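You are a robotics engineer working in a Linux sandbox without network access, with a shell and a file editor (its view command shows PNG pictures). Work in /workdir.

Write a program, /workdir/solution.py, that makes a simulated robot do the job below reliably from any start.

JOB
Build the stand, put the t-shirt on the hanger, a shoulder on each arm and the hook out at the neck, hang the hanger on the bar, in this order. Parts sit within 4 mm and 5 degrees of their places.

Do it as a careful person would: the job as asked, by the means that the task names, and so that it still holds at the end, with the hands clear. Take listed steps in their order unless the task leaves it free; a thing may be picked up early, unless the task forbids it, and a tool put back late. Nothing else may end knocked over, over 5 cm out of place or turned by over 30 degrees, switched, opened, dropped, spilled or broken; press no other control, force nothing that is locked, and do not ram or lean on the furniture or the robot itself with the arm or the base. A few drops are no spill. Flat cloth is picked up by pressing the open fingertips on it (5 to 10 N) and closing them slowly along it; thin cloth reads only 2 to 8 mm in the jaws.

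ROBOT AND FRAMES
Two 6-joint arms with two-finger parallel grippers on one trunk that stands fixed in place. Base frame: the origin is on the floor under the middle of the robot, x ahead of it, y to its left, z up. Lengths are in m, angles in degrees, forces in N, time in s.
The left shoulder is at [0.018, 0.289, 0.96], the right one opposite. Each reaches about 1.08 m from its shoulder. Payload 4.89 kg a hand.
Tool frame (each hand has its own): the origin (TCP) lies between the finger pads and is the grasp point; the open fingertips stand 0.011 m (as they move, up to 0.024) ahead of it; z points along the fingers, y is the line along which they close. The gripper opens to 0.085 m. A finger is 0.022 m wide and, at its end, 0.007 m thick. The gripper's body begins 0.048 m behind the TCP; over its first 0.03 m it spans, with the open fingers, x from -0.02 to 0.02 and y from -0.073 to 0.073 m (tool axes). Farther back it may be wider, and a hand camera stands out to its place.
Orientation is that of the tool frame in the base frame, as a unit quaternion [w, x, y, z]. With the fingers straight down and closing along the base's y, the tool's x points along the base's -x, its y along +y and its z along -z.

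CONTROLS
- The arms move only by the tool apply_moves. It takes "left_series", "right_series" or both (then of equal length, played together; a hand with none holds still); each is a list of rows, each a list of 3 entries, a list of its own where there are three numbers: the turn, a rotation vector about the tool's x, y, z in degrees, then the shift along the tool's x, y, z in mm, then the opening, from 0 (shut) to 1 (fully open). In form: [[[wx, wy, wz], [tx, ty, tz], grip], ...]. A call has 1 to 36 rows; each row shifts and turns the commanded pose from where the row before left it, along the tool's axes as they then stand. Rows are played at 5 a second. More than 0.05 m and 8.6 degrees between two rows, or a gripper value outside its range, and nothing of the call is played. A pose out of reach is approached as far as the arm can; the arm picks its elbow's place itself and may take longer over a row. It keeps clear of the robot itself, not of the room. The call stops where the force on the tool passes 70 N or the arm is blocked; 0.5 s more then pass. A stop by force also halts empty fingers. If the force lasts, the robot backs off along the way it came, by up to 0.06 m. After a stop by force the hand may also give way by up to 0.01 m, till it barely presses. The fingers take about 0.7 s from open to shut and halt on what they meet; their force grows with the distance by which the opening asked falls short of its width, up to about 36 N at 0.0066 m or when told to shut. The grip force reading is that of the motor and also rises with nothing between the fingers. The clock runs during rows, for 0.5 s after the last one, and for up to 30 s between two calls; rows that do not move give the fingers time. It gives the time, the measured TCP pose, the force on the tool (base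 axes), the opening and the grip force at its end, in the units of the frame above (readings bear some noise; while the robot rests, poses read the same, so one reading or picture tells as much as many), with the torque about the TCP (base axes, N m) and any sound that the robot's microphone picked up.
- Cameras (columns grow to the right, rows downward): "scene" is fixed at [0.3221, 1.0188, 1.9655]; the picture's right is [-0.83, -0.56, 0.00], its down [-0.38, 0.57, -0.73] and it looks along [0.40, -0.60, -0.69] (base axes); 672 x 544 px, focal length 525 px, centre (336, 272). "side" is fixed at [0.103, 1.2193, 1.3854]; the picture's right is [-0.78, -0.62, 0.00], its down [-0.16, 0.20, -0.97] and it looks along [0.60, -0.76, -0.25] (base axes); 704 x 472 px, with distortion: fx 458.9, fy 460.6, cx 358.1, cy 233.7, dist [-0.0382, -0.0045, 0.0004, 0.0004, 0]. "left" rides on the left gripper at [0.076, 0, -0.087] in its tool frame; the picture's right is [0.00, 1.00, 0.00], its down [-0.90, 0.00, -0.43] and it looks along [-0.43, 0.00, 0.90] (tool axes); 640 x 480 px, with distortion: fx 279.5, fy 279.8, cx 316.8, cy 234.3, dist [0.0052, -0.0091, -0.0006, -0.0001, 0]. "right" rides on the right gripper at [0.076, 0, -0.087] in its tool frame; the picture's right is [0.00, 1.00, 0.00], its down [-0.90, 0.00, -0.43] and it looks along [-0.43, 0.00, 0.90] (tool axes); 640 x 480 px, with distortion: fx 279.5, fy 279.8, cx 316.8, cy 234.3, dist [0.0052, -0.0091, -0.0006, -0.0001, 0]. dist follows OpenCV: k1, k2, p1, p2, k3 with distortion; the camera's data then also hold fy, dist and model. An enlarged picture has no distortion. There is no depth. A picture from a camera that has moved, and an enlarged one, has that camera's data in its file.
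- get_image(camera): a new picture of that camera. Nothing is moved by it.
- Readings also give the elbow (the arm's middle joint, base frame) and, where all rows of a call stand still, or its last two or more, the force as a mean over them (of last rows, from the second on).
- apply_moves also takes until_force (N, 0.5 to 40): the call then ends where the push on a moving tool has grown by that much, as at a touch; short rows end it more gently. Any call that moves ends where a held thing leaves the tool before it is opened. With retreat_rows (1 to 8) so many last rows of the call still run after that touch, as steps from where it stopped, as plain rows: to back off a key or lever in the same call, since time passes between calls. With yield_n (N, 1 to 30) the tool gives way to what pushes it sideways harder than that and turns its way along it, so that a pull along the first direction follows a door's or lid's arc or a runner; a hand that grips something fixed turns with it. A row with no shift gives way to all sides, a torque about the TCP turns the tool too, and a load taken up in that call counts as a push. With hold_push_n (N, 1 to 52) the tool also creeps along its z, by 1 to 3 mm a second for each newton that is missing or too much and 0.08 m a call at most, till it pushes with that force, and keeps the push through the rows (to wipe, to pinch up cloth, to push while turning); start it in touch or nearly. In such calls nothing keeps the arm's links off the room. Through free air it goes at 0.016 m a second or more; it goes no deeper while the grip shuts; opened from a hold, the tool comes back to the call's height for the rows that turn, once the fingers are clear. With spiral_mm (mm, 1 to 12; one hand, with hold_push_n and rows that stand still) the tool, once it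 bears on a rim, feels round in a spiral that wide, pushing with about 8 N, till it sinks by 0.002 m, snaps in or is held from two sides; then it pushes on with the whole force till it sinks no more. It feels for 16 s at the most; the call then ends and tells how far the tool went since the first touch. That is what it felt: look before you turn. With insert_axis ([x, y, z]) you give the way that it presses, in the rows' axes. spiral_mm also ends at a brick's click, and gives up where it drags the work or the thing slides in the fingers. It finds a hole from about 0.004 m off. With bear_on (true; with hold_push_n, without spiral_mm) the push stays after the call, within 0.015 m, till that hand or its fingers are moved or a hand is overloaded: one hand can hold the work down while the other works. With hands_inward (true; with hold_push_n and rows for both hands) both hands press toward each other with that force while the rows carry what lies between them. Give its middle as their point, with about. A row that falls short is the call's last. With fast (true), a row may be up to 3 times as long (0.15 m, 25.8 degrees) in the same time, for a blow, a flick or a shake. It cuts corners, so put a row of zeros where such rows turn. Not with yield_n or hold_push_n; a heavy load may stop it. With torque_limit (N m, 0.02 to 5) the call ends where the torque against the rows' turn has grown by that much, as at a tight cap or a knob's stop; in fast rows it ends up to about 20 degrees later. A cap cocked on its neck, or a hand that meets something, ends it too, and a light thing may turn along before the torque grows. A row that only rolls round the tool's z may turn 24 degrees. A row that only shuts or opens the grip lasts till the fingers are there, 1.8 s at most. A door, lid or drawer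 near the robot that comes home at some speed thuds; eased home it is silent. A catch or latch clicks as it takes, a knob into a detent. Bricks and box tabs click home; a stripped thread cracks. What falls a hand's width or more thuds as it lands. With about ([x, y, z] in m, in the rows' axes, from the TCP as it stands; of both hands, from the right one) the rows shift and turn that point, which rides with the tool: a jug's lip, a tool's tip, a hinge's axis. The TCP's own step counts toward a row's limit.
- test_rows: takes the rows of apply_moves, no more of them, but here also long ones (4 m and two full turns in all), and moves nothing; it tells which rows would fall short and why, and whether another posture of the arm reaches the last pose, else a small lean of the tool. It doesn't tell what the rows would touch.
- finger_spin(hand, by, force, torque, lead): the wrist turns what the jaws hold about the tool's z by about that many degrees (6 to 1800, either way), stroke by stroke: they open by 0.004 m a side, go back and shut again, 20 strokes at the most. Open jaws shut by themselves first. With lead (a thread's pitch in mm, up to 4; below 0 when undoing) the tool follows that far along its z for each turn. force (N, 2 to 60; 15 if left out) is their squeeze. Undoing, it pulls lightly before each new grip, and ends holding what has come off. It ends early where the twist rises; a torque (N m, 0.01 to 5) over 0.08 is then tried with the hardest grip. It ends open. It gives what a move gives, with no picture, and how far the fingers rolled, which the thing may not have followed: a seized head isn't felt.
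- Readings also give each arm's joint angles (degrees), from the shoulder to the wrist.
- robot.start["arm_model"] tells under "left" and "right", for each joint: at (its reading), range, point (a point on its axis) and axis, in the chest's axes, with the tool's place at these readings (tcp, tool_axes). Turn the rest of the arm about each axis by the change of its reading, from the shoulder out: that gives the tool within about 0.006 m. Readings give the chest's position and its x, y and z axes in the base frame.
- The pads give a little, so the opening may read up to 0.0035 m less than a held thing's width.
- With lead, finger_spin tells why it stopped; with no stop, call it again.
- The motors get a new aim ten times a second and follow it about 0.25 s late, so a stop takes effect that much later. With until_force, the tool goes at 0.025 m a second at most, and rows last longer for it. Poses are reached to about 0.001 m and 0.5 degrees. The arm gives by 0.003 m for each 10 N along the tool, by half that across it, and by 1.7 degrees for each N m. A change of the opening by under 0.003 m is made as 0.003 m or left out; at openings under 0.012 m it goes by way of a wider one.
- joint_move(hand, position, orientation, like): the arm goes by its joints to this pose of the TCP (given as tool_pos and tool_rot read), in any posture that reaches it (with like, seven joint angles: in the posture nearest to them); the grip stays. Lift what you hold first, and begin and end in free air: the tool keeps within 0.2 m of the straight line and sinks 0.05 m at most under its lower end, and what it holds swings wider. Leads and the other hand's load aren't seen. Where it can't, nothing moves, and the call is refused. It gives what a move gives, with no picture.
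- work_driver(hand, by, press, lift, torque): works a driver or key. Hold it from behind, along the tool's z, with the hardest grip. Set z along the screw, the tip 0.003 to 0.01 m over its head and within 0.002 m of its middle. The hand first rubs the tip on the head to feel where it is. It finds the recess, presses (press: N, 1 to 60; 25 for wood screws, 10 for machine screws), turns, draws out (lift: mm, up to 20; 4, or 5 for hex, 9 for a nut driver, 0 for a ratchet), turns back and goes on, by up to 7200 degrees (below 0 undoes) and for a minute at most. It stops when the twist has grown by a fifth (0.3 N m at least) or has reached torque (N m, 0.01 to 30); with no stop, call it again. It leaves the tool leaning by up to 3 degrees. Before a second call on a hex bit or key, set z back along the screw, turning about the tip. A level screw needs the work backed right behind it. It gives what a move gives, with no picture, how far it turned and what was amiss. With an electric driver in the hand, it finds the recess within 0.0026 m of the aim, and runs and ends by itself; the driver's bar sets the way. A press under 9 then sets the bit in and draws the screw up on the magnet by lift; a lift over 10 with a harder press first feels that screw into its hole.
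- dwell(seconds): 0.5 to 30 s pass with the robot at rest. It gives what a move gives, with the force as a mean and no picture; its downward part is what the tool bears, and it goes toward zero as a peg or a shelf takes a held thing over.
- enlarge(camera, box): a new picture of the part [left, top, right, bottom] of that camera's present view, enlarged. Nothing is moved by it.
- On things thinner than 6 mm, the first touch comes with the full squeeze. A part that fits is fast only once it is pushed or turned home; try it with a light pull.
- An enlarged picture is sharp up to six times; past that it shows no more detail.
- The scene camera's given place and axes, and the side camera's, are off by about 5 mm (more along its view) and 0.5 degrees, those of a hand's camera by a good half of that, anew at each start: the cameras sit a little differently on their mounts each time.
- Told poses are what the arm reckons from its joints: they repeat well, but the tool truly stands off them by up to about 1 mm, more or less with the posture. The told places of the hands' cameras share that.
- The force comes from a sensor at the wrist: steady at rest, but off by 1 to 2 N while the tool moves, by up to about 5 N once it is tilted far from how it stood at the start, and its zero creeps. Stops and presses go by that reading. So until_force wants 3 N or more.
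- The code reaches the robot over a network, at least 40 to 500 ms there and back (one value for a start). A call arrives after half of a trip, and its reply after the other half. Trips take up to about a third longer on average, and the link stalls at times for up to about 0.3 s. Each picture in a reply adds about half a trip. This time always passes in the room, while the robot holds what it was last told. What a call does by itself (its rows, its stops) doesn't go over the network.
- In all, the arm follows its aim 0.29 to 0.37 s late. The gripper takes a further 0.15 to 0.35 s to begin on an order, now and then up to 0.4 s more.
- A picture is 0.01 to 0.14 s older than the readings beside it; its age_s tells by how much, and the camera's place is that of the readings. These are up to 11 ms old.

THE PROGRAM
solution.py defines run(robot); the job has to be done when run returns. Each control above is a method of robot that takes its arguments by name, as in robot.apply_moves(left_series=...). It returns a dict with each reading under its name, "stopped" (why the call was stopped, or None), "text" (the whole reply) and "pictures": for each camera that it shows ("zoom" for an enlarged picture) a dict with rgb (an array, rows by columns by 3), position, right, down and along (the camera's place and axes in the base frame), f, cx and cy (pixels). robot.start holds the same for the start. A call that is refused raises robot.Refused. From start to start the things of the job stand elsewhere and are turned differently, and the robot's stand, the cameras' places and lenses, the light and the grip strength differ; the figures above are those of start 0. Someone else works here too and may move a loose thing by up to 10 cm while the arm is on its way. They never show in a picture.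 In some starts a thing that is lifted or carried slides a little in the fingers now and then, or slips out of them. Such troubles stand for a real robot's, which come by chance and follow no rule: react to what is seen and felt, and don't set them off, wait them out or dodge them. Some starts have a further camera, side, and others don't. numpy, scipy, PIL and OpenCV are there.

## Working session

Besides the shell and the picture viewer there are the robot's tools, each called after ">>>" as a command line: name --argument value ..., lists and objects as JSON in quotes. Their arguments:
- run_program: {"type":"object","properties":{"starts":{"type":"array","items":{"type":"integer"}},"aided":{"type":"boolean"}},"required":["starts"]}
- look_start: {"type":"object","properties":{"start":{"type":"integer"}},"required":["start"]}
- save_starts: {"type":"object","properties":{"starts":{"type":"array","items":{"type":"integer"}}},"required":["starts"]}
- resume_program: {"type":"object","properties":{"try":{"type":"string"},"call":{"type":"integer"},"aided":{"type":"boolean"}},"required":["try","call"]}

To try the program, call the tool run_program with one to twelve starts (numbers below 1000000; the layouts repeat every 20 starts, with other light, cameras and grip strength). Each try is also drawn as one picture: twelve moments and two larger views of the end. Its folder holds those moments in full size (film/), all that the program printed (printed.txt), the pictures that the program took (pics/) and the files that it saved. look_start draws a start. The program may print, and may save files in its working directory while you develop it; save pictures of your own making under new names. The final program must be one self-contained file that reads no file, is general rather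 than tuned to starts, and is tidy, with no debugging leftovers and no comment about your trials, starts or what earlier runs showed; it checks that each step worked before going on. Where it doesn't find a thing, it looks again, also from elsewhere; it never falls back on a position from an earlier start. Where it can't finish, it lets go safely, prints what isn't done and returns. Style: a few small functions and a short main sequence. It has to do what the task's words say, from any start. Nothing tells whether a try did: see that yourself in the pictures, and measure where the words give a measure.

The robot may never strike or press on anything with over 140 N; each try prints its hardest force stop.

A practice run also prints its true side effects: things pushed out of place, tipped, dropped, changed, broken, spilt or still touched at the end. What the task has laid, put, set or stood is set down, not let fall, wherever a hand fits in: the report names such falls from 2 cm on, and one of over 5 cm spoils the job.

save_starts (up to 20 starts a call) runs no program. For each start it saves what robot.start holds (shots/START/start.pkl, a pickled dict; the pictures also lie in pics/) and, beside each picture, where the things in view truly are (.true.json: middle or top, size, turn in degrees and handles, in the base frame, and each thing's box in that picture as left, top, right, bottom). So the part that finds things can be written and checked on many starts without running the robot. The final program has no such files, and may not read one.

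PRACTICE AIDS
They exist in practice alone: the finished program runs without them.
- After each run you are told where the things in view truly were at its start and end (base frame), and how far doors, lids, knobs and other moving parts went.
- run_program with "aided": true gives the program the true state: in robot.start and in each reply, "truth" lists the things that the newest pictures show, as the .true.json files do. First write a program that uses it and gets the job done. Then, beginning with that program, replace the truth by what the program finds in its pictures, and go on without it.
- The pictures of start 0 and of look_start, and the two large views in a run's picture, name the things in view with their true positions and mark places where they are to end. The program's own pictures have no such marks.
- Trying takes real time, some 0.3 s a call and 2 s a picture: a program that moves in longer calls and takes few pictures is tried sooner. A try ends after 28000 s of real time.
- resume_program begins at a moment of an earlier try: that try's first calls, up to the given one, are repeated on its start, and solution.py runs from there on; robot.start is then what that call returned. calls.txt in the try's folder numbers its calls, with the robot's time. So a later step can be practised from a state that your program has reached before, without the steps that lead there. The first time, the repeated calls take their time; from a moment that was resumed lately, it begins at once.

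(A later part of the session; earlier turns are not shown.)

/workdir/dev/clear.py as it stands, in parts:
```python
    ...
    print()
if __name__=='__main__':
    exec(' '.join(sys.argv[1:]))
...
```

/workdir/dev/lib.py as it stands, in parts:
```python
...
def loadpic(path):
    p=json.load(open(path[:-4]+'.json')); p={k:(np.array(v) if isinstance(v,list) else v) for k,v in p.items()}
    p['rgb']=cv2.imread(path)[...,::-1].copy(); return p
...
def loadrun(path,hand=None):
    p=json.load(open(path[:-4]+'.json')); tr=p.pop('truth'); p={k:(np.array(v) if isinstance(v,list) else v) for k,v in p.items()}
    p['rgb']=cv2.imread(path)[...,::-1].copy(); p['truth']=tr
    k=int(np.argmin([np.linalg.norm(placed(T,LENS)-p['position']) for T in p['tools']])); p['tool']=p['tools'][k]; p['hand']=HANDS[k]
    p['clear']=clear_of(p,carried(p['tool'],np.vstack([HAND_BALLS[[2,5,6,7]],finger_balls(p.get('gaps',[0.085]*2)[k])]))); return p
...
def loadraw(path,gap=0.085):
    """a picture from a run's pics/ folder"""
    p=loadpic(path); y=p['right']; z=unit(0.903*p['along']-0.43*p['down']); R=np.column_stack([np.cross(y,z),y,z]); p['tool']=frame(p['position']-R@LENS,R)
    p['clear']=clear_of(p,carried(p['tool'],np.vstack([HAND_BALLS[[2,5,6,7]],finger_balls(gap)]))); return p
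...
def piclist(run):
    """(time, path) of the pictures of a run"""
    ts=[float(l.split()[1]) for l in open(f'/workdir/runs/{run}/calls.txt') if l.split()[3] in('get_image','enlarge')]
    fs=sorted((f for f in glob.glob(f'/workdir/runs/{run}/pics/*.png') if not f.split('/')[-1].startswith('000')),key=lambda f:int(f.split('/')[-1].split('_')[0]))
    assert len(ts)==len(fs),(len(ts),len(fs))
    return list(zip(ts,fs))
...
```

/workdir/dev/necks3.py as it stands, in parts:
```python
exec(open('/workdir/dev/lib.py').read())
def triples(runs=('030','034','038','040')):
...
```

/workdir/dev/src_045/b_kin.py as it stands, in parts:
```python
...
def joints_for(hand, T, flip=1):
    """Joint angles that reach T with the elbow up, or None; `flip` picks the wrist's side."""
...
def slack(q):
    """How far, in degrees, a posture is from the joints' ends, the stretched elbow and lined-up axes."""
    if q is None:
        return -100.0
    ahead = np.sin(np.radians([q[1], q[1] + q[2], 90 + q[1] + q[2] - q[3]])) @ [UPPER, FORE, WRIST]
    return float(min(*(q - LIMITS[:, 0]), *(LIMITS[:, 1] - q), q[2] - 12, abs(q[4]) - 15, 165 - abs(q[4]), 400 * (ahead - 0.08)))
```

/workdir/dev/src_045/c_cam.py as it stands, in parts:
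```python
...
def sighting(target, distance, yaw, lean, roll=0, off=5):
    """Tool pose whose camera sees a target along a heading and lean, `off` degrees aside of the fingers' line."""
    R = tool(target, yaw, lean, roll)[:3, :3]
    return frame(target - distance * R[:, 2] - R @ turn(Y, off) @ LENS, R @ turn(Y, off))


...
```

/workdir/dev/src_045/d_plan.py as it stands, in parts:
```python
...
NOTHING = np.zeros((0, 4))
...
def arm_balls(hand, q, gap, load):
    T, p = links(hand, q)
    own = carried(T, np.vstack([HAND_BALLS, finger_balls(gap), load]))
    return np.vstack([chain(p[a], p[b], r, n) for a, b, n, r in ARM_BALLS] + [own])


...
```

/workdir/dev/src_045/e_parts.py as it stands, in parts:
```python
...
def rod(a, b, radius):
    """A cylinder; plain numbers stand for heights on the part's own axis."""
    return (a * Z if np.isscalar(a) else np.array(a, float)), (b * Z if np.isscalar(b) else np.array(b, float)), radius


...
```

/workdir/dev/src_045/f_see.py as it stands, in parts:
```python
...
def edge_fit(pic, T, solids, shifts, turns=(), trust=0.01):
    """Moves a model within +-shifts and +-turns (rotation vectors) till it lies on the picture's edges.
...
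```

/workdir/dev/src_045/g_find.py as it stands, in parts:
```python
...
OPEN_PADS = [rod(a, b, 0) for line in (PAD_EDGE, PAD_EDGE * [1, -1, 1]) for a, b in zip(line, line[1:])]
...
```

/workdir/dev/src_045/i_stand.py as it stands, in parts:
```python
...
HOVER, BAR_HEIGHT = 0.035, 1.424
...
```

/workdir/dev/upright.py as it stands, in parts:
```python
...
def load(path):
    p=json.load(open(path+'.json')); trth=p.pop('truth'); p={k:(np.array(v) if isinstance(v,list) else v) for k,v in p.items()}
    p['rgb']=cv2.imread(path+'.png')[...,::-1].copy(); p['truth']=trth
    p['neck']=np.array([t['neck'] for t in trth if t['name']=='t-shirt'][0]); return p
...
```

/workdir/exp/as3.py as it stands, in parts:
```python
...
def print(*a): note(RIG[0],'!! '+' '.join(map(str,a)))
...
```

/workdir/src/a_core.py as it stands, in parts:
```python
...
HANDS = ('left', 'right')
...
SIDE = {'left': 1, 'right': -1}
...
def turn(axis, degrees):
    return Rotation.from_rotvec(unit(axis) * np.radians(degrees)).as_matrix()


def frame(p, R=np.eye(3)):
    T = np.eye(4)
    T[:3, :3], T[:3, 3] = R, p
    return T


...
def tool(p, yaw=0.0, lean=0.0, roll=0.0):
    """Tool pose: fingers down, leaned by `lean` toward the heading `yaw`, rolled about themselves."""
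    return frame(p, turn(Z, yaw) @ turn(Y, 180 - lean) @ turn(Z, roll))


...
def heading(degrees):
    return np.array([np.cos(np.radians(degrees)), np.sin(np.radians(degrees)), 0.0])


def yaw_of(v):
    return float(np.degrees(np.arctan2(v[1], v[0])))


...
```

View /tmp/m1.png

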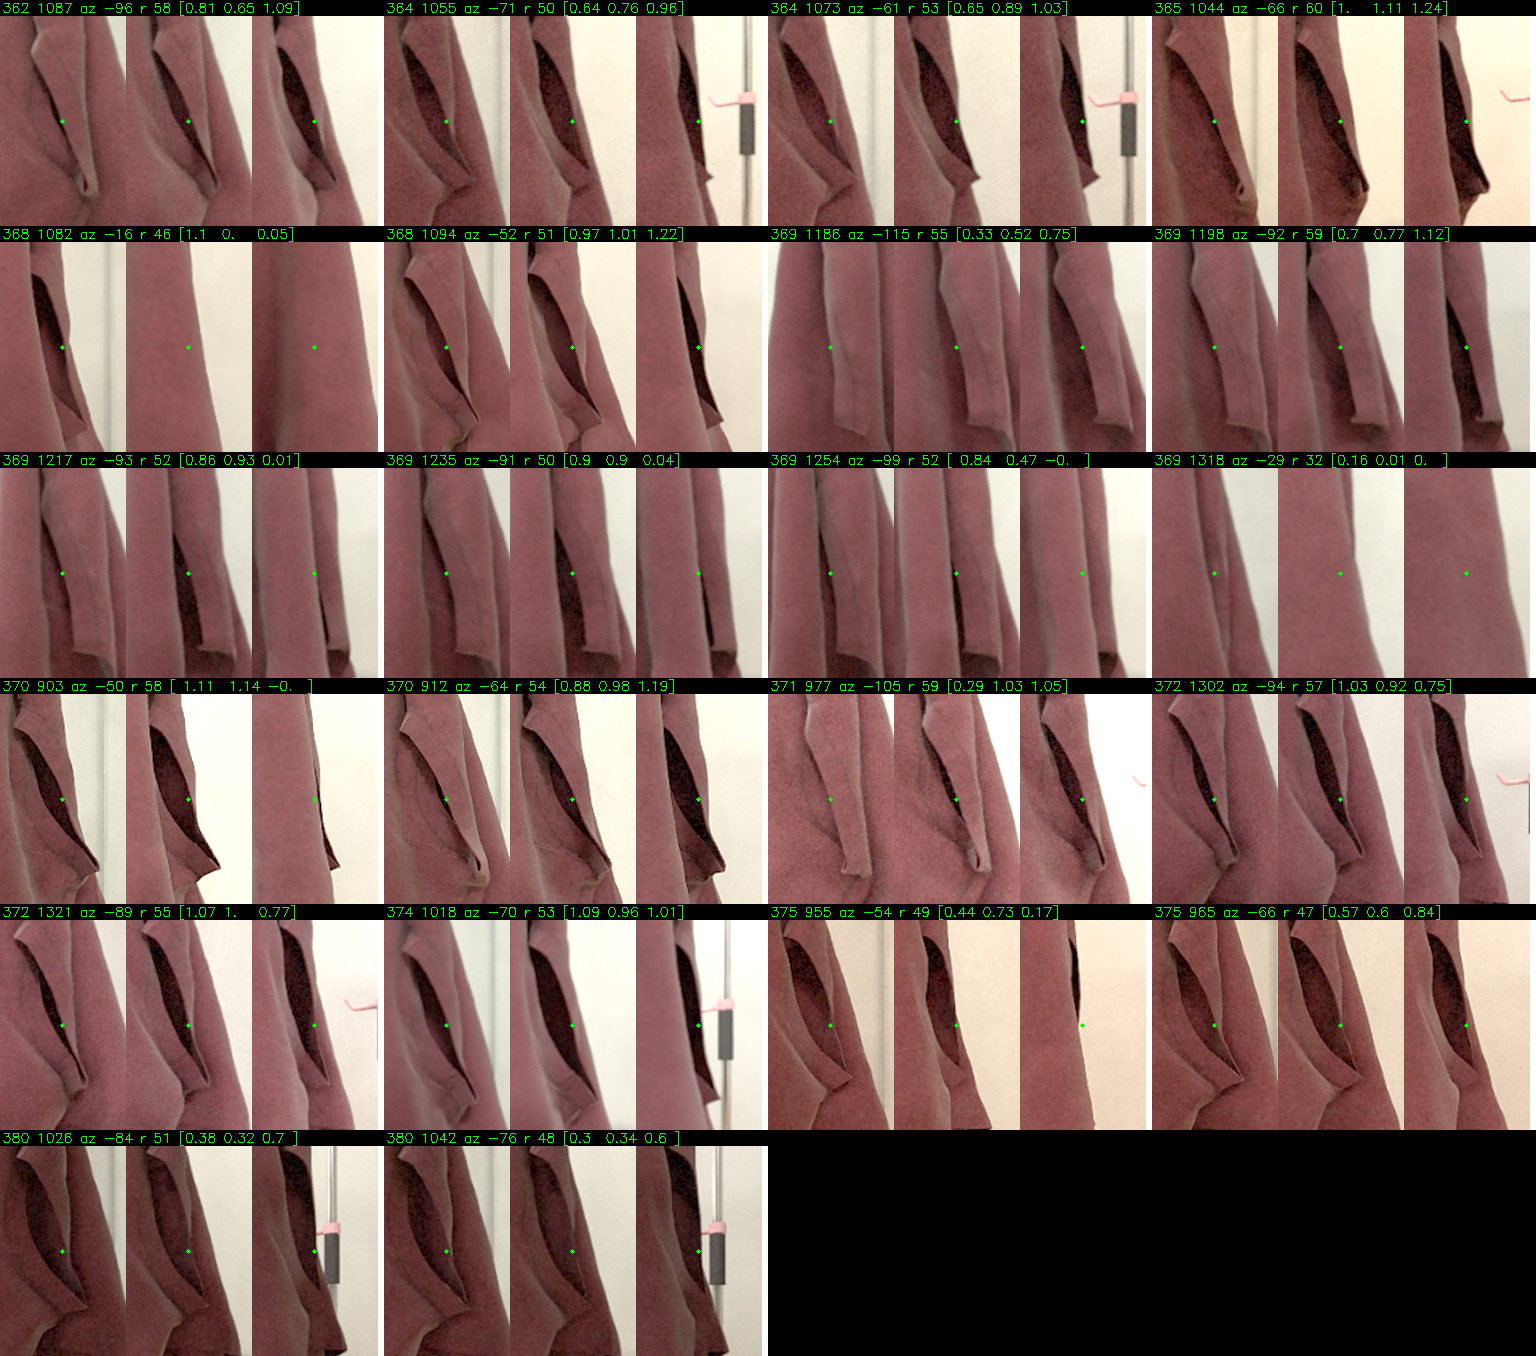

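```bash
cd /workdir && cat > /tmp/a3.py <<'EOF'
exec(open('dev/lib.py').read())
# start: base centre, left/right lower tube, left/right head
TR={362:([0.882,-0.073],[0.88,0.127],[0.883,-0.274],[0.881,0.125],[0.8815,-0.275]),
364:([0.903,0.053],[0.901,0.253],[0.905,-0.147],[0.905,0.253],[0.907,-0.148]),
365:([0.908,-0.017],[0.885,0.182],[0.932,-0.215],[0.886,0.182],[0.933,-0.216]),
368:([0.899,-0.039],[0.905,0.161],[0.894,-0.239],[0.907,0.161],[0.894,-0.239]),
370:([0.913,-0.038],[0.928,0.161],[0.898,-0.238],[0.933,0.162],[0.8985,-0.238]),
371:([0.901,-0.022],[0.878,0.177],[0.923,-0.221],[0.873,0.177],[0.917,-0.221]),
372:([0.888,0.003],[0.876,0.203],[0.901,-0.196],[0.8815,0.205],[0.9065,-0.195]),
374:([0.897,0.083],[0.907,0.282],[0.888,-0.117],[0.9075,0.283],[0.889,-0.118]),
375:([0.926,-0.033],[0.921,0.166],[0.931,-0.233],[0.922,0.168],[0.93,-0.233]),
380:([0.857,0.092],[0.876,0.291],[0.838,-0.107],[0.874,0.29],[0.837,-0.108])}
def mounts(run):
    out={}
    for h,(t,f) in zip(HANDS,piclist(run)[:2]):
        p=loadpic(f); T=loadraw(f'/workdir/runs/{run}/pics/000_{h}.png')['tool']
        _,seen=edge_fit(p,T,OPEN_PADS,0.011*T[:3,:3].T,trust=0); out[h]=(T-seen)[:3,3]@T[:3,:3]
    return out
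if __name__=='__main__':
  for s,(c,l,r,hl,hr) in TR.items():
    run=f'045_start{s}'; m=mounts(run)
    B=frame([*c,BAR_HEIGHT],turn(Z,yaw_of(np.subtract(l,r))-90)); res=[]
    for t,f in piclist(run):
        j=json.load(open(f[:-4]+'.json'))
        if 'zoom' in f and j['along'][2]>0.4:
            p=loadpic(f); a=p['along']; yaw=yaw_of(p['right'])-90; lean=round((90+np.degrees(np.arcsin(a[2])))/10)*10
            R=sighting(0*Z,0.2,yaw,lean,0,25)[:3,:3]; d=tool(0*Z,yaw,lean)[:3,2]; aimed=p['position']+d*(BAR_HEIGHT-p['position'][2])/d[2]
            p['position']=p['position']+R@m['left']
            sc,F=edge_fit(p,B,[rod(y*Y,(y+0.035)*Y,0.008) for y in np.linspace(-0.04,0.135,6)],[0.05*B[:3,0]],[6*Z]); D=np.linalg.inv(B)@F
            res.append(f'{t:.0f}s:{D[0,3]*1000:.1f}/{yaw_of(D[:3,0]):.1f}')
    x=lambda q:(np.r_[q,0]-B[:3,3])@B[:3,0]*1000
    print(s,'mount',(m['left']*1000).round(1),f'lean {lean} true L {x(hl):.1f} R {x(hr):.1f} mid {(x(hl)+x(hr))/2:.1f} | socket err {x(aimed[:2]):.1f} |',*res)
EOF
python3 /tmp/a3.py
```

```text
362 mount [-0.1 -2.3  2.7] lean 140 true L 0.5 R -2.0 mid -0.8 | socket err 0.5 | 628s:50.5/-5.6 704s:0.0/-6.3 876s:50.9/5.1 940s:0.0/-6.3 949s:0.0/-6.5 1009s:-24.4/0.4 1049s:-3.0/0.5 1223s:-3.3/0.4 1271s:-19.6/0.4 1312s:-12.5/0.0 1345s:-2.2/-0.2
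364 mount [-0.1  1.9  0.8] lean 140 true L 4.0 R 2.0 mid 3.0 | socket err -0.8 | 644s:50.6/-6.4 716s:0.0/-6.5 853s:50.4/-1.3 977s:-24.7/-0.6 1018s:-3.0/-0.4 1199s:-2.7/-0.4 1265s:0.5/-0.4 1287s:0.6/-0.4
365 mount [ 1.9  1.6 -0.6] lean 140 true L 1.5 R 1.4 mid 1.5 | socket err 0.4 | 649s:49.9/-4.9 720s:-0.0/-6.4 854s:49.1/5.4 910s:-0.0/-6.3 917s:-0.0/-6.4 972s:-24.3/-0.2 1004s:-1.5/-0.0 1159s:-1.8/-0.2 1202s:26.7/-0.3 1233s:-7.4/-0.0 1263s:3.1/0.1 1293s:-1.1/-0.3
368 mount [-1.9 -1.3 -1. ] lean 140 true L 2.5 R 0.5 mid 1.5 | socket err -1.7 | 636s:50.9/-6.7 706s:0.0/-6.4 849s:50.0/2.9 908s:0.0/-6.4 966s:-22.2/0.1 1021s:-3.4/-0.3 1042s:-3.6/-0.6 1229s:-3.6/-0.3 1283s:-8.2/-0.3 1322s:5.4/-0.3 1362s:4.9/-0.6 1409s:7.5/-0.5 1462s:13.5/-0.7 1510s:-9.3/-0.0 1549s:-1.7/-0.7
370 mount [-2.   0.6  1.3] lean 130 true L 4.9 R 0.5 mid 2.7 | socket err -1.4 | 567s:39.9/4.4 630s:0.0/-6.3 748s:50.1/-1.0 799s:0.0/-6.3 806s:0.0/-6.3 840s:-17.2/-0.2 866s:-2.8/-0.3 1027s:-0.4/-0.4 1069s:-0.4/-1.0
371 mount [ 2.6  2.7 -4.7] lean 130 true L -5.5 R -6.5 mid -6.0 | socket err -3.0 | 215s:0.0/-6.5 595s:50.4/-6.4 654s:0.0/-6.4 774s:50.1/-3.4 824s:0.0/-6.4 831s:0.0/-6.4 879s:-17.9/-0.5 919s:1.3/-0.2 944s:-1.1/-0.2 1102s:-1.1/-0.4 1140s:-18.4/0.5 1167s:-4.2/0.4
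372 mount [-1.5  1.   0.7] lean 140 true L 6.1 R 6.1 mid 6.1 | socket err -2.5 | 870s:46.1/-6.5 944s:0.0/-6.3 1083s:49.2/-1.1 1147s:0.0/-6.3 1190s:-5.3/-0.1 1242s:1.2/-0.1 1264s:0.7/-0.3 1473s:1.0/-0.3 1536s:22.6/-0.9 1577s:12.8/-1.1 1618s:13.1/-1.0 1667s:15.3/-0.2 1717s:13.6/-0.2 1757s:14.0/-0.3 1825s:15.4/-0.3 1870s:2.5/-0.5 1918s:16.7/0.2 1959s:14.9/-0.5
374 mount [ 0.9 -2.1 -0. ] lean 130 true L 1.0 R 1.6 mid 1.3 | socket err 1.9 | 588s:13.7/-2.6 650s:-0.0/-6.5 772s:45.2/-4.9 822s:-0.0/-6.6 829s:50.1/5.6 879s:-23.7/-1.0 909s:-2.4/-0.8 948s:-1.3/-0.7 962s:-1.1/-0.6 1122s:-1.1/-0.8 1163s:-1.3/-0.5
375 mount [ 5.   2.2 -2.9] lean 140 true L 1.0 R -1.0 mid 0.0 | socket err -2.0 | 594s:48.0/-4.8 661s:0.0/-6.3 788s:50.4/4.6 843s:0.0/-6.4 892s:-21.1/0.2 921s:-1.6/-0.4 1092s:-1.0/-0.2 1142s:-2.2/-0.5
380 mount [ 5.9  2.5 -6. ] lean 130 true L -1.9 R -0.9 mid -1.4 | socket err -2.6 | 604s:6.3/-5.9 682s:45.3/-5.1 816s:50.1/-5.6 875s:51.2/-3.4 882s:51.5/-4.3 953s:-21.0/-0.6 990s:-1.7/-1.0 1170s:-2.1/-0.9 1230s:24.7/-0.5 1279s:-4.1/-0.6 1301s:-3.3/-0.5
```

```bash
cd /workdir && for d in runs/045_start*; do echo "$d $(stat -c %y $d/pics/000_left.png | cut -c12-16) $(ls -t $d/pics/*.png | head -1 | xargs stat -c %y | cut -c12-16) $(stat -c %y $d/film.png | cut -c12-16)"; done; for s in 038_start348 040_start361 040_start355 040_start353 040_start366; do echo $s; grep "rail off\|] hang_up\|] build_stand\|] steer" runs/$s/log.txt | cut -c1-40 | tr '\n' '|'; echo; done; cat exp/lean3.py
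```

```text
runs/045_start362 00:00 00:00 00:00
runs/045_start364 00:00 00:00 00:00
runs/045_start365 00:00 00:00 00:00
runs/045_start367 00:00 00:00 00:00
runs/045_start368 00:00 00:00 00:00
runs/045_start369 00:00 00:00 00:00
runs/045_start370 00:00 00:00 00:00
runs/045_start371 00:00 00:00 00:00
runs/045_start372 00:00 00:00 00:00
runs/045_start374 00:00 00:00 00:00
runs/045_start375 00:00 00:00 00:00
runs/045_start380 00:00 00:00 00:00
038_start348
[01:58:15 t=904.5] steer gaps 0.0075 0.0|[01:58:22 t=912.0] rail off 2.2 yaw 0.1 |[01:58:34 t=927.1] rail off 2.1 yaw 0.0 |[01:58:40 t=934.4] build_stand gaps 0.08|[02:37:56 t=1082.4] rail off 2.0 yaw -0.|[02:38:16 t=1092.7] steer gaps 0.0156 0.|[02:43:15 t=1111.8] hang_up gaps 0.0352 |[02:43:46 t=1128.8] steer gaps 0.0352 0.|[02:44:23 t=1151.7] steer gaps 0.0075 0.|[02:44:32 t=1158.5] rail off -18.6 yaw 0|[02:45:14 t=1172.1] steer gaps 0.0156 0.|[02:46:07 t=1199.1] rail off 4.1 yaw 0.1|[02:46:57 t=1212.5] steer gaps 0.0156 0.|[02:47:52 t=1230.0] steer gaps 0.0352 0.|[02:48:27 t=1252.2] steer gaps 0.0075 0.|[02:48:36 t=1258.5] rail off -19.8 yaw 0|[02:49:23 t=1273.2] steer gaps 0.0156 0.|[02:50:01 t=1295.4] steer gaps 0.0352 0.|[02:50:28 t=1316.6] rail off -11.9 yaw 0|[02:51:30 t=1330.5] steer gaps 0.0156 0.|[02:52:39 t=1349.5] rail off -10.4 yaw -|[02:53:25 t=1362.3] steer gaps 0.0156 0.|[02:54:15 t=1379.9] steer gaps 0.0352 0.|[02:54:38 t=1401.1] rail off -1.0 yaw -0|[02:54:55 t=1418.9] rail off -0.5 yaw 0.|
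040_start361
[03:44:09 t=841.0] rail off -14.4 yaw -0|[03:44:32 t=854.8] steer gaps 0.0157 0.0|[03:44:55 t=876.4] steer gaps 0.0076 0.0|[03:45:01 t=882.2] rail off 2.9 yaw -0.1|[03:45:10 t=891.3] rail off 3.3 yaw -0.8|[03:45:17 t=898.9] build_stand gaps 0.08|[04:33:47 t=1055.5] rail off 3.1 yaw -0.|[04:34:04 t=1064.7] steer gaps 0.0157 0.|[04:38:00 t=1081.4] hang_up gaps 0.0353 |[04:38:14 t=1094.9] rail off 20.0 yaw 0.|[04:39:00 t=1108.0] steer gaps 0.0157 0.|[04:39:39 t=1121.1] rail off 10.7 yaw 0.|[04:40:13 t=1133.6] steer gaps 0.0157 0.|[04:40:42 t=1147.0] rail off -0.9 yaw 0.|
040_start355
[03:46:06 t=965.7] steer gaps 0.0076 0.0|[03:46:13 t=972.1] rail off -18.3 yaw -0|[03:46:35 t=986.0] steer gaps 0.0156 0.0|[03:46:52 t=1001.1] rail off 0.5 yaw -0.|[03:46:59 t=1008.1] build_stand gaps 0.0|[04:38:13 t=1169.6] rail off -0.2 yaw -0|[04:38:37 t=1180.5] steer gaps 0.0156 0.|[04:42:07 t=1198.9] hang_up gaps 0.0357 |[04:42:25 t=1221.0] rail off -13.6 yaw -|[04:43:07 t=1234.2] steer gaps 0.0156 0.|[04:43:46 t=1257.0] rail off -4.1 yaw -0|[04:44:18 t=1269.8] steer gaps 0.0156 0.|[04:44:32 t=1284.5] rail off 1.8 yaw -0.|
040_start353
[03:46:55 t=1028.7] rail off -16.1 yaw -|[03:47:19 t=1043.9] steer gaps 0.0157 0.|[03:47:38 t=1061.6] rail off 0.4 yaw -0.|[03:47:46 t=1070.2] build_stand gaps 0.0|[04:44:07 t=1254.7] rail off 0.4 yaw -0.|[04:44:27 t=1266.9] steer gaps 0.0157 0.|[04:47:30 t=1289.2] hang_up gaps 0.0365 |[04:47:43 t=1307.7] rail off -1.1 yaw -0|
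040_start366
[03:46:14 t=897.3] steer gaps 0.0848 0.0|[03:46:25 t=908.7] rail off -18.7 yaw -0|[03:46:48 t=922.6] steer gaps 0.0156 0.0|[03:47:13 t=948.8] rail off -0.0 yaw -0.|[03:47:21 t=957.6] build_stand gaps 0.08|[04:43:19 t=1119.6] rail off -0.4 yaw -0|[04:43:39 t=1130.2] steer gaps 0.0156 0.|[04:46:21 t=1149.6] hang_up gaps 0.0352 |[04:46:34 t=1165.5] rail off -1.5 yaw -0|
def trial(rig,tos,first=False,y=0.11,dz=0.0015,twist=1,quiet=False):
    upright=rail(rig); hand='left'; G=frame((dz-0.008)*Z,turn(Z,90))@grip([y,0,0.008],-110,90,90)
    x=np.mean(pos(rig)[:2])*1.03
    at=lambda x: upright@frame(x*X,turn(Y,twist*LEAN_RATE*x))@G
    if first: travel(rig, hand, at(x) @ frame(-0.07 * Z), 0.5)
    rig.go(hand, at(x), step=0.02); f0=rig.force(hand)
    rig.jaws(hand, 0, 1)
    rig.go(hand, [at(t/1000) for t in tos], step=0.003, swing=2,rest=3); f=rig.force(hand)-f0
    if quiet: return rig.jaws(hand,0.5,1)
    a=pos(rig); rig.jaws(hand,0.5,1)
    b=pos(rig)
    rig.jaws(hand,0.5,8); c=pos(rig)
    note(rig,f"from {mm(x)} via {tos} tw {twist}: F {f} held {mm(a)} | {mm(b)} | {mm(c)} hooks {[t['yaw'] for t in truth(rig,'side hook')]}")
def run(robot):
    rig=setup(robot); first=True
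    for wave,tw in (((12,0),1),((17,0),1),((18,-8,0),1),((20,-13,8,-4,0),1),((15,0),0)):
        for s in (1,-1):
            trial(rig,[s*w for w in wave],first,twist=tw); first=False
            trial(rig,[s*30],quiet=True)
```

```bash
cd /workdir && cat exp/dev.py exp/as3.py && cat dev/fake.py
```

```text
import time, json
np.set_printoptions(precision=4, suppress=True, linewidth=200)
def truth(rig,name): return [t for t in rig.now.get('truth',[]) if t['name']==name]
def note(rig,m):
    with open('log.txt','a') as f: f.write(f"[{time.strftime('%H:%M:%S')} t={rig.now['clock']}] {m}\n")
def keep(rig,name,pic):
    cv2.imwrite(name+'.png',np.ascontiguousarray(pic['rgb'][...,::-1]))
    d={k:(np.asarray(v).tolist() if not isinstance(v,str) else v) for k,v in pic.items() if k not in ('rgb','clear')}
    d['tools']=[rig.pose(h).tolist() for h in HANDS]; d['truth']=rig.now.get('truth'); d['gaps']=[rig.gap(h) for h in HANDS]; d['held']=rig.held['left'] and rig.held['left'].pose.tolist()
    json.dump(d,open(name+'.json','w'))
def layout(rig):
    b=[t for t in rig.robot.start['truth'] if t['name']=='rail base'][0]['centre']
    L=[(.857,.092),(.846,-.191),(.882,-.073),(.856,.036),(.903,.053),(.908,-.017),(.947,-.068),(.906,-.087),(.899,-.039),(.915,-.058),(.913,-.038),(.901,-.022),(.888,.003),(.927,-.067),(.897,.083),(.926,-.033),(.915,.01),(.91,-.022),(.916,-.052),(.939,-.061)]
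    return int(np.argmin(np.linalg.norm(np.array(L)-b[:2],axis=1)))
EDGE=[.464,.468,.568,.528,.52,.524,.568,.552,.528,.572,.508,.528,.536,.56,.524,.524,.512,.524,.512,.57]
def looking(target, distance, yaw, lean, roll=0, up=0):
    """tool pose whose camera has the target `up` degrees above its axis"""
    T=tool([0,0,0],yaw,lean,roll); a=np.radians(25.5+up)
    T[:3,3]=np.array(target)-T[:3,:3]@(LENS+distance*np.array([-np.sin(a),0,np.cos(a)]))
    return T
NAMES={'joiner':'tube joiner','hook':'side hook','head':'post head','knob':'end knob','tube':'steel tube','bar':'top bar','hanger':'hanger'}
MID={'joiner':[0,0,.038],'hook':[.025,0,.0115],'head':[0,0,.036],'knob':[0,0,.016],'tube':[0,0,.1675],'bar':[0,0,.008],'hanger':[0,0,-.024]}
import pickle
COUNT=[0]; RIG=[]; FITS=[]
def mm(v,d=0): return ','.join(f'{x:.{d}f}' for x in np.ravel(v)*1000)
def nearest(rig,kind,T):
    c=placed(T,MID[kind]); ts=truth(rig,NAMES[kind])
    if not ts: return 'unseen'
    t=min(ts,key=lambda t:np.linalg.norm(c-t['centre'])); return f"[{mm(c-t['centre'])}] y{t['yaw']:.0f} t{t['tilt']}"
_ef=edge_fit
def edge_fit(pic,T,solids,shifts,turns=(),trust=0.01):
    pics=[pic]; s,R=_ef(pic,T,solids,shifts,turns,trust); rig=RIG[0]; COUNT[0]+=1
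    if 'DRY' not in globals(): pickle.dump(dict(pics=[{**{k:v for k,v in p.items() if k not in('rgb','clear')},'png':cv2.imencode('.jpg',p['rgb'],[1,96])[1]} for p in pics],T=T,solids=solids,shifts=shifts,turns=turns,R=R,score=s,truth=rig.now.get('truth'),
            tools=[rig.pose(h) for h in HANDS],held={h:p and (p.kind,p.pose) for h,p in rig.held.items()}),open(f'fit{COUNT[0]:03d}.pkl','wb'))
    FITS.append((f'#{COUNT[0]}:' if not FITS else '')+f'{s*100:.0f}')
    if solids[0] is SOLIDS['hook'][0] and len(turns): note(rig,f"  hook yaw {yaw_of(R[:3,0]):.1f} want {yaw_of(T[:3,0]):.1f} {nearest(rig,'hook',R)}")
    return s,R
_note=note
def note(rig,m): _note(rig,m+' '+' '.join(FITS)); FITS.clear()
_cp=compare
def compare(rig,hand,post,joint,end,views=2):
    m,e=_cp(rig,hand,post,joint,end,views); note(rig,f'  mouth [{mm(m-on_post(rig,post,joint.mouth),1)}] end [{mm((e-end)[:3,3],1)}] {angle_between(e,end):.1f}deg'); return m,e
_in=inspect
def inspect(rig,hand,part):
    r=_in(rig,hand,part)
    if not any(np.linalg.norm(p.middle-part.middle)<0.025 for p in r):
        note(rig,f'  not at its place: {part.kind} {nearest(rig,part.kind,part.pose)} found {len(r)}'); keep(rig,f"miss{rig.now['clock']:.0f}",zoom_on(rig,hand,part.middle,0.9 if part.kind in LONG else 0.18))
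    return r
_pk=pick
def pick(rig,hand,part,P,G):
    m=f'pick {hand} {part.kind} {part.score:.2f} err {nearest(rig,part.kind,part.pose)}'
    try: return _pk(rig,hand,part,P,G)
    finally: note(rig,m+f' gap {rig.gap(hand)}')
_fi=feel_in
def feel_in(place,depth=0.01,force=4,**kw):
    rig=RIG[0]; hs=[]; t0=rig.torque('left')
    def pl(o,**how):
        h=place(o,**how)
        if 'options' in how: hs.append(h)
        return h
    try: return _fi(pl,depth,force,**kw)
    finally: note(rig,f"  pecks {mm(hs,1)}"+(f" dT {rig.torque('left')-t0}" if depth==0.007 else ''))
_lg=let_go
def let_go(rig,hand,away=None):
    if rig.held[hand] and (away is None or rig.held[hand].kind=='knob'): FITS.append(f"home z {held_pose(rig,hand)[2,3]:.4f} F {rig.force(hand)}")
    _lg(rig,hand,away)
_mo=mount
def mount(rig,hand,joint):
    _mo(rig,hand,joint)
    if 'truth' in rig.now: rig.picture('scene')
    note(rig,f'== {hand} {joint.kind} '+nearest(rig,joint.kind,frame(on_post(rig,hand,joint.seat),turn(Z,90*SIDE[hand]))))
_ca=calibrate
def calibrate(rig,hand): _ca(rig,hand); note(rig,f"cal {mm(rig.mounts[hand],1)}")
_tr=travel
def travel(rig,hand,goal,opening=None,rest=0):
    try: _tr(rig,hand,goal,opening,rest)
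    except Failed:
        note(rig,f"travel {hand} to {goal[:3,3]} {joints_for(hand,goal)} at {rig.joints(hand)}: {rig.now.get('text','')[:300]!r}"); raise
def print(*a): note(RIG[0],'!! '+' '.join(map(str,a)))
_Rig=Rig
class Rig(_Rig):
    def __init__(s,robot): _Rig.__init__(s,robot); RIG[:]=[s]
    def call(s,name,**a):
        r=_Rig.call(s,name,**a)
        if r.get('stopped') and 'until_force' not in a or 'heard' in r.get('text',''): note(s,f"   stop {str(r.get('stopped'))[:110]} {[l for l in r['text'].splitlines() if 'heard' in l]}")
        return r
"""kinematic dry run of solution.py: python3 dev/fake.py START"""
import sys,pickle,json,glob,numpy as np,os,time
src=open('/workdir/solution.py').read(); G={}; exec(compile(src,'solution.py','exec'),G)
from scipy.spatial.transform import Rotation
os.makedirs('/tmp/fk',exist_ok=True); os.chdir('/tmp/fk')
if os.path.exists('log.txt'): os.remove('log.txt')
G['keep']=lambda *a: None
if os.path.exists('/workdir/dev/patch.py'): exec(open('/workdir/dev/patch.py').read(),G)
class Fake:
    class Refused(Exception): pass
    def __init__(s,n):
        s.n=n
        s.start=pickle.load(open(f'/workdir/shots/{n}/start.pkl','rb'))
        th={}
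        for f in glob.glob(f'/workdir/shots/{n}/pics/*.true.json'):
            for x in json.load(open(f))['things']: th[(x['name'],tuple(x['centre']))]=x
        s.start['truth']=list(th.values()); s.now=dict(s.start); s.now['text']=''
        for t in s.start['truth']:
            if t['name']=='t-shirt': t['neck']=[0.627,0.178,1.085]
        s.T={h:G['Rig'](s).pose(h) for h in ('left','right')}; s.calls=0; s.width={'left':0.002,'right':0.002}
    def apply_moves(s,**a):
        s.calls+=1
        for h in s.T:
            for w,t,g in a.get(h+'_series',[]):
                assert np.linalg.norm(w)<8.6*(3 if a.get('fast') else 1)+1e-6 and np.linalg.norm(t)<50*(3 if a.get('fast') else 1)+1e-6
                s.T[h]=s.T[h]@G['frame'](np.array(t)/1000,Rotation.from_rotvec(np.radians(w)).as_matrix())
                s.now[h+'_finger_gap']=max(s.width[h],g*0.085)
            if a.get(h+'_series') and a.get('insert_axis'): s.T[h]=s.T[h]@G['frame'](np.array(a['insert_axis'])*G.get('SINK',0.013))
            q=G['joints_for'](h,s.T[h])
            if G['slack'](q)<0: sys.stderr.write(f'{s.n} {h} t={s.now["clock"]} bad {q}\n')
            x,y,z,w=Rotation.from_matrix(s.T[h][:3,:3]).as_quat()
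            s.now[h+'_tool_rot']=[w,x,y,z]; s.now[h+'_tool_pos']=list(s.T[h][:3,3])
            if q is not None: s.now[h+'_joint angles']=list(np.insert(q,2,0))
        s.now['clock']=round(s.now['clock']+0.7+0.2*max(len(a.get(h+'_series',[])) for h in s.T),1)
        return dict(s.now)
    def dwell(s,seconds): s.now['clock']+=seconds; return dict(s.now)
    def get_image(s,camera): return dict(s.now,pictures=s.start['pictures'])
    def enlarge(s,camera,box): return dict(s.now,pictures={'zoom':s.start['pictures'][camera]})
np.set_printoptions(precision=3,suppress=True,linewidth=200)
for n in sys.argv[1:]:
    import io,contextlib,traceback
    buf=io.StringIO(); r=Fake(int(n)); t0=time.time()
    try:
        with contextlib.redirect_stdout(buf): G['run'](r)
        print(n,'ok',r.now['clock'],'calls',r.calls,'cpu',round(time.time()-t0),buf.getvalue()[-int(os.environ.get("N",1400)):])
    except Exception as e:
        print(n,buf.getvalue()[-int(os.environ.get("N",1400)):]); tb=traceback.extract_tb(e.__traceback__); print(" > ".join(f"{f.name}:{f.lineno}" for f in tb[1:]), repr(e)[:200])
```

```bash
cd /workdir && cat dev/patch.py && python3 - <<'EOF'
exec(open('dev/lib.py').read())
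L=[(.857,.092,-95),(.846,-.191,-90),(.882,-.073,-90),(.856,.036,-79),(.903,.053,-89),(.908,-.017,-83),(.947,-.068,-85),(.906,-.087,-91),(.897,.083,-93),(.939,-.061,-91),(.96,0,-80),(.96,0,-100)]
for d,lean,roll,off,yaw in product((0.24,),(80,70),(0,45,90,-45,-90),(20,),(-70,-55)):
    w=[]
    for hand in HANDS:
        hi=[];lo=[]
        for x,y,a in L:
            s=np.array([x,y,0])-SIDE[hand]*0.2*heading(a)
            hi.append(slack(joints_for(hand,sighting(s+1.415*Z,d,yaw*SIDE[hand],lean,roll*SIDE[hand],off))))
            q=joints_for(hand,sighting(s+0.79*Z,d,yaw*SIDE[hand],lean,roll*SIDE[hand],off)); lo.append(slack(q))
        b=arm_balls(hand,q,0.085,NOTHING) if q is not None else np.zeros((1,4))
        w+=[min(hi[:-2]),min(hi),min(lo),(b[:,2]-b[:,3]).min()*1000]
    print(d,lean,roll,yaw,np.round(w))
EOF
```

```text
NAMES={'joiner':'tube joiner','hook':'side hook','head':'post head','knob':'end knob','tube':'steel tube','bar':'top bar','eye':'top bar','hanger':'hanger'}
def true_parts(th):
    out=[]
    for kind,name in list(NAMES.items())[:6]:
        for t in th:
            if t['name']!=name: continue
            c=np.array(t['centre']); y=t['yaw']
            if kind=='tube': T=frame(c,turn(Z,wrap(y+90,180)))@frame(-0.1675*X,turn(Y,90))
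            elif kind=='bar': T=frame(c-0.008*Z,turn(Z,y))
            elif kind=='hook': T=frame([*(c-0.025*heading(y))[:2],TABLE],turn(Z,y))@RESTS[kind][0]
            elif kind=='knob': T=frame([*(c+0.016*heading(y))[:2],TABLE],turn(Z,y+180))@RESTS[kind][0]
            else: T=frame([*c[:2],TABLE])
            out.append(Part(kind,T))
    return out
class _V:
    def __init__(s,*a): s.share={'purple':np.zeros((9,9))}
    def figure(s,*a): return 0,0
    def peak(s,*a):
        b=[t for t in TH if t['name']=='rail base'][0]; return 1,frame([*b['centre'][:2],0.732],turn(Z,b['yaw']+180))
    def point(s,p): c=[t for t in TH if t['name']=='t-shirt'][0]['centre']; return np.array([[c[0]+a,c[1]+b,0.732] for a in (-.05,0,.05) for b in (-.06,0,.06)])
TopView=_V
_survey=survey; _inspect=inspect
def survey(rig,attempt=0):
    global TH,small_parts,rods
    TH=rig.robot.start['truth']; parts=rig.loose or true_parts(TH)
    small_parts=lambda v:[p for p in rig.loose or parts if p.kind not in LONG]; rods=lambda v:[p for p in rig.loose or parts if p.kind in LONG]
    _survey(rig,attempt)
def edge_fit(pics,T,*a,**k): return 1,T
class _F: cost=0
def _ls(f,x,**a): r=_F(); r.x=x; return r
class optimize: least_squares=staticmethod(_ls)
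def clear_of(*a): return None
_co=close_on
def close_on(rig,hand,kind,T):
    rig.robot.width[hand]=0.0075 if kind=='hook' and abs(rig.pose(hand)[2,2])<0.5 else WIDTH[kind]
    _co(rig,hand,kind,T)
    G=np.linalg.inv(rig.held[hand].pose); print(f'{kind[:2]}{hand[0].upper()}{G[2,3]*1000:.0f}/{np.degrees(np.arccos(np.clip(-G[2,2],-1,1))):.0f}'+('r' if G[2,0]>0.5 else ''),end=' ')
_sd=set_down
def set_down(rig,hand): print('RELAY',end=' '); _sd(rig,hand)
def press_on(*a): return True
DRY=1
def slide_home(rig,hand,place,way): place(way); let_go(rig,hand)
_tv=views_of
def views_of(rig,hand,point,count):
    r=_tv(rig,hand,point,count); print('v'+'/'.join(f"{yaw_of(point-p['position']):.0f}^{np.degrees(np.arcsin(unit(p['position']-point)[2])):.0f}" for p in r),end=' '); return r
def zoom_on(rig,camera,point,size): return camera in HANDS and camera_at(rig,camera,rig.pose(camera))



def hangers(view):
    t=[t for t in TH if t['name']=='hanger'][0]
    return [Part('hanger',frame(np.r_[t['centre'][:2],HANGER_HEIGHT]+0.024*heading(t['yaw']+90),turn(Z,t['yaw']+180)@turn(X,90)))]
import builtins,os; print=builtins.print
MODE=os.environ.get('MODE','')
def note(rig,m):
    if '!!' in m or 'travel' in m: print(m)
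def keep(*a): pass
_play=Rig.play
def _pl(s,paths,*a,**k):
    if 'bar' in s.fixed and s.robot.now.get('watch'):
      worst=(1,)
      for i in range(len(next(iter(paths.values())))):
        q={h:joints_for(h,paths[h][i]) if h in paths else s.joints(h) for h in HANDS}
        for h in HANDS:
            if slack(q[h])<0: print('SLACK',h,s.now['clock'],i,q[h]); return _play(s,paths,*a,**k)
        for h in paths:
            r=Room(s,h,load=NOTHING,beside=arm_balls(OTHER[h],q[OTHER[h]],s.gap(OTHER[h]),NOTHING),without=['shirt']+s.loose); c=r.clearances(q[h]).min(1)[[1,2,3,0]]+[0,0,0,0.022]
            c[0]=min(c[0],distances(arm_balls(h,q[h],s.gap(h),load_of(s,h)),r.things).min())
            worst=min(worst,(round(c.min(),3),h,['things','arm','trunk','table'][int(c.argmin())],i))
      if worst[0]<0.012: print('CLOSE',float(worst[0]),*worst[1:],end='; ')
    return _play(s,paths,*a,**k)
Rig.play=_pl
def tension(rig): return 3 if 'nothread' in MODE and rig.now['clock']<200 else 15
_bs0=build_stand
def build_stand(rig):
    if 'full' in MODE: _bs0(rig)
    else:
        survey(rig); rig.loose=[p for p in rig.loose if p.kind=='hanger']
        for h in HANDS: raise_post(rig,h,1.462); rig.fixed[h,'hook']=Part('hook',frame(on_post(rig,h,1.108),turn(Z,yaw_of(rig.sockets[h]-rig.sockets[OTHER[h]])))).balls()
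        rig.fixed['bar'] = chain(*(on_post(rig, h, BAR_HEIGHT) for h in HANDS), 0.02)
        rig.robot.now['watch']=1
        if 'adjust' in MODE:
            with suppress(Failed): true_up(rig)
    rig.robot.now['watch']=1; rig.robot.width=dict.fromkeys(HANDS,0.002)
_lg0=let_go
def let_go(rig,hand,away=None): _lg0(rig,hand,away); rig.robot.width[hand]=0.002
def edge_fit(pic,T,solids,*a,**k):
    if 'adjust' in MODE and RIG[0].random.random()<0.45:
        if solids[0] is SOLIDS['hook'][0] and len(solids)==4: return 1,T@frame(0*Z,turn(Z,RIG[0].random.uniform(-20,20)))
        if len(solids)==6: return 1,T@frame(RIG[0].random.uniform(-0.025,0.025)*X,turn(Z,RIG[0].random.uniform(-3,3)))
    return 1,T
def sleeve_in(pics,near): return np.array([t for t in TH if t['name']=='t-shirt'][0]['corners'][0])
def lip_in(pic,spots):
    az=-90 if 'noneck' not in MODE else np.random.default_rng(int(RIG[0].now['clock'])//20).uniform(-170,-10)
    s=np.exp(-np.linalg.norm(spots-NECK_LEVEL-0.055*heading(az),axis=1)/0.01); SEEN.append(s); return s
_pc0=pinch_collar
def pinch_collar(rig,*a):
    rig.robot.width['right']=0 if 'nopinch' in MODE and rig.random.random()<0.8 else 0.002
    return _pc0(rig,*a)
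def neck_offset(pic,H): return RIG[0].random.choice([0.07,0.07,0])
def sleeve_edge(pic,H): return RIG[0].random.choice([-0.12,-0.2])
def cloth_on(pic,grid): return np.ones(3),0
_hw=hanging_way
def hanging_way(P): global LASTP; LASTP=P; return _hw(P)
_hu=hang_up
def hang_up(rig): _hu(rig); D=np.linalg.inv(rail(rig))@LASTP; print(f'at {D[1,3]:.2f} {yaw_of(D[:3,0]):.0f}',end=' ')
if 'giveup' in MODE:
    def _fail(rig): raise Failed('test')
    globals()[MODE.split('giveup:')[1]]=_fail
0.24 80 0 -70 [-100. -100.   15.  800. -100. -100.   15.  800.]
0.24 80 0 -55 [-100. -100.   16.  800. -100. -100.   15.  800.]
0.24 80 45 -70 [  10. -100.   10.  796. -100. -100.    9.  796.]
0.24 80 45 -55 [ 20.  16.  20. 779.  13.  13.  13. 780.]
0.24 80 90 -70 [ -0.  -0.  -0. 682.  -5.  -5.  -5. 683.]
0.24 80 90 -55 [ 17.  17.  17. 677.   6.   6.   6. 677.]
0.24 80 -45 -70 [-100. -100.    3.  796. -100. -100.    3.  796.]
0.24 80 -45 -55 [-100. -100.    9.  796. -100. -100.    9.  796.]
0.24 80 -90 -70 [-100. -100. -100.    0. -100. -100. -100.    0.]
0.24 80 -90 -55 [-100. -100.   -6.  747. -100. -100.   -6.  747.]
0.24 70 0 -70 [-100. -100.   25.  842. -100. -100.   25.  842.]
0.24 70 0 -55 [-100. -100.   27.  842. -100. -100.   25.  842.]
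0.24 70 45 -70 [-100. -100.   20.  817. -100. -100.   18.  817.]
0.24 70 45 -55 [   4. -100.   29.  817. -100. -100.   23.  817.]
0.24 70 90 -70 [  8.   8.   8. 756.   1.   1.   1. 758.]
0.24 70 90 -55 [ 22.  22.  22. 745.  13.  13.  13. 745.]
0.24 70 -45 -70 [-100. -100.   -2.  817. -100. -100.   -2.  817.]
0.24 70 -45 -55 [-100. -100.   18.  817. -100. -100.   18.  817.]
0.24 70 -90 -70 [-100. -100. -100.    0. -100. -100. -100.  777.]
0.24 70 -90 -55 [-100. -100.    4.  777. -100. -100.    4.  777.]
```

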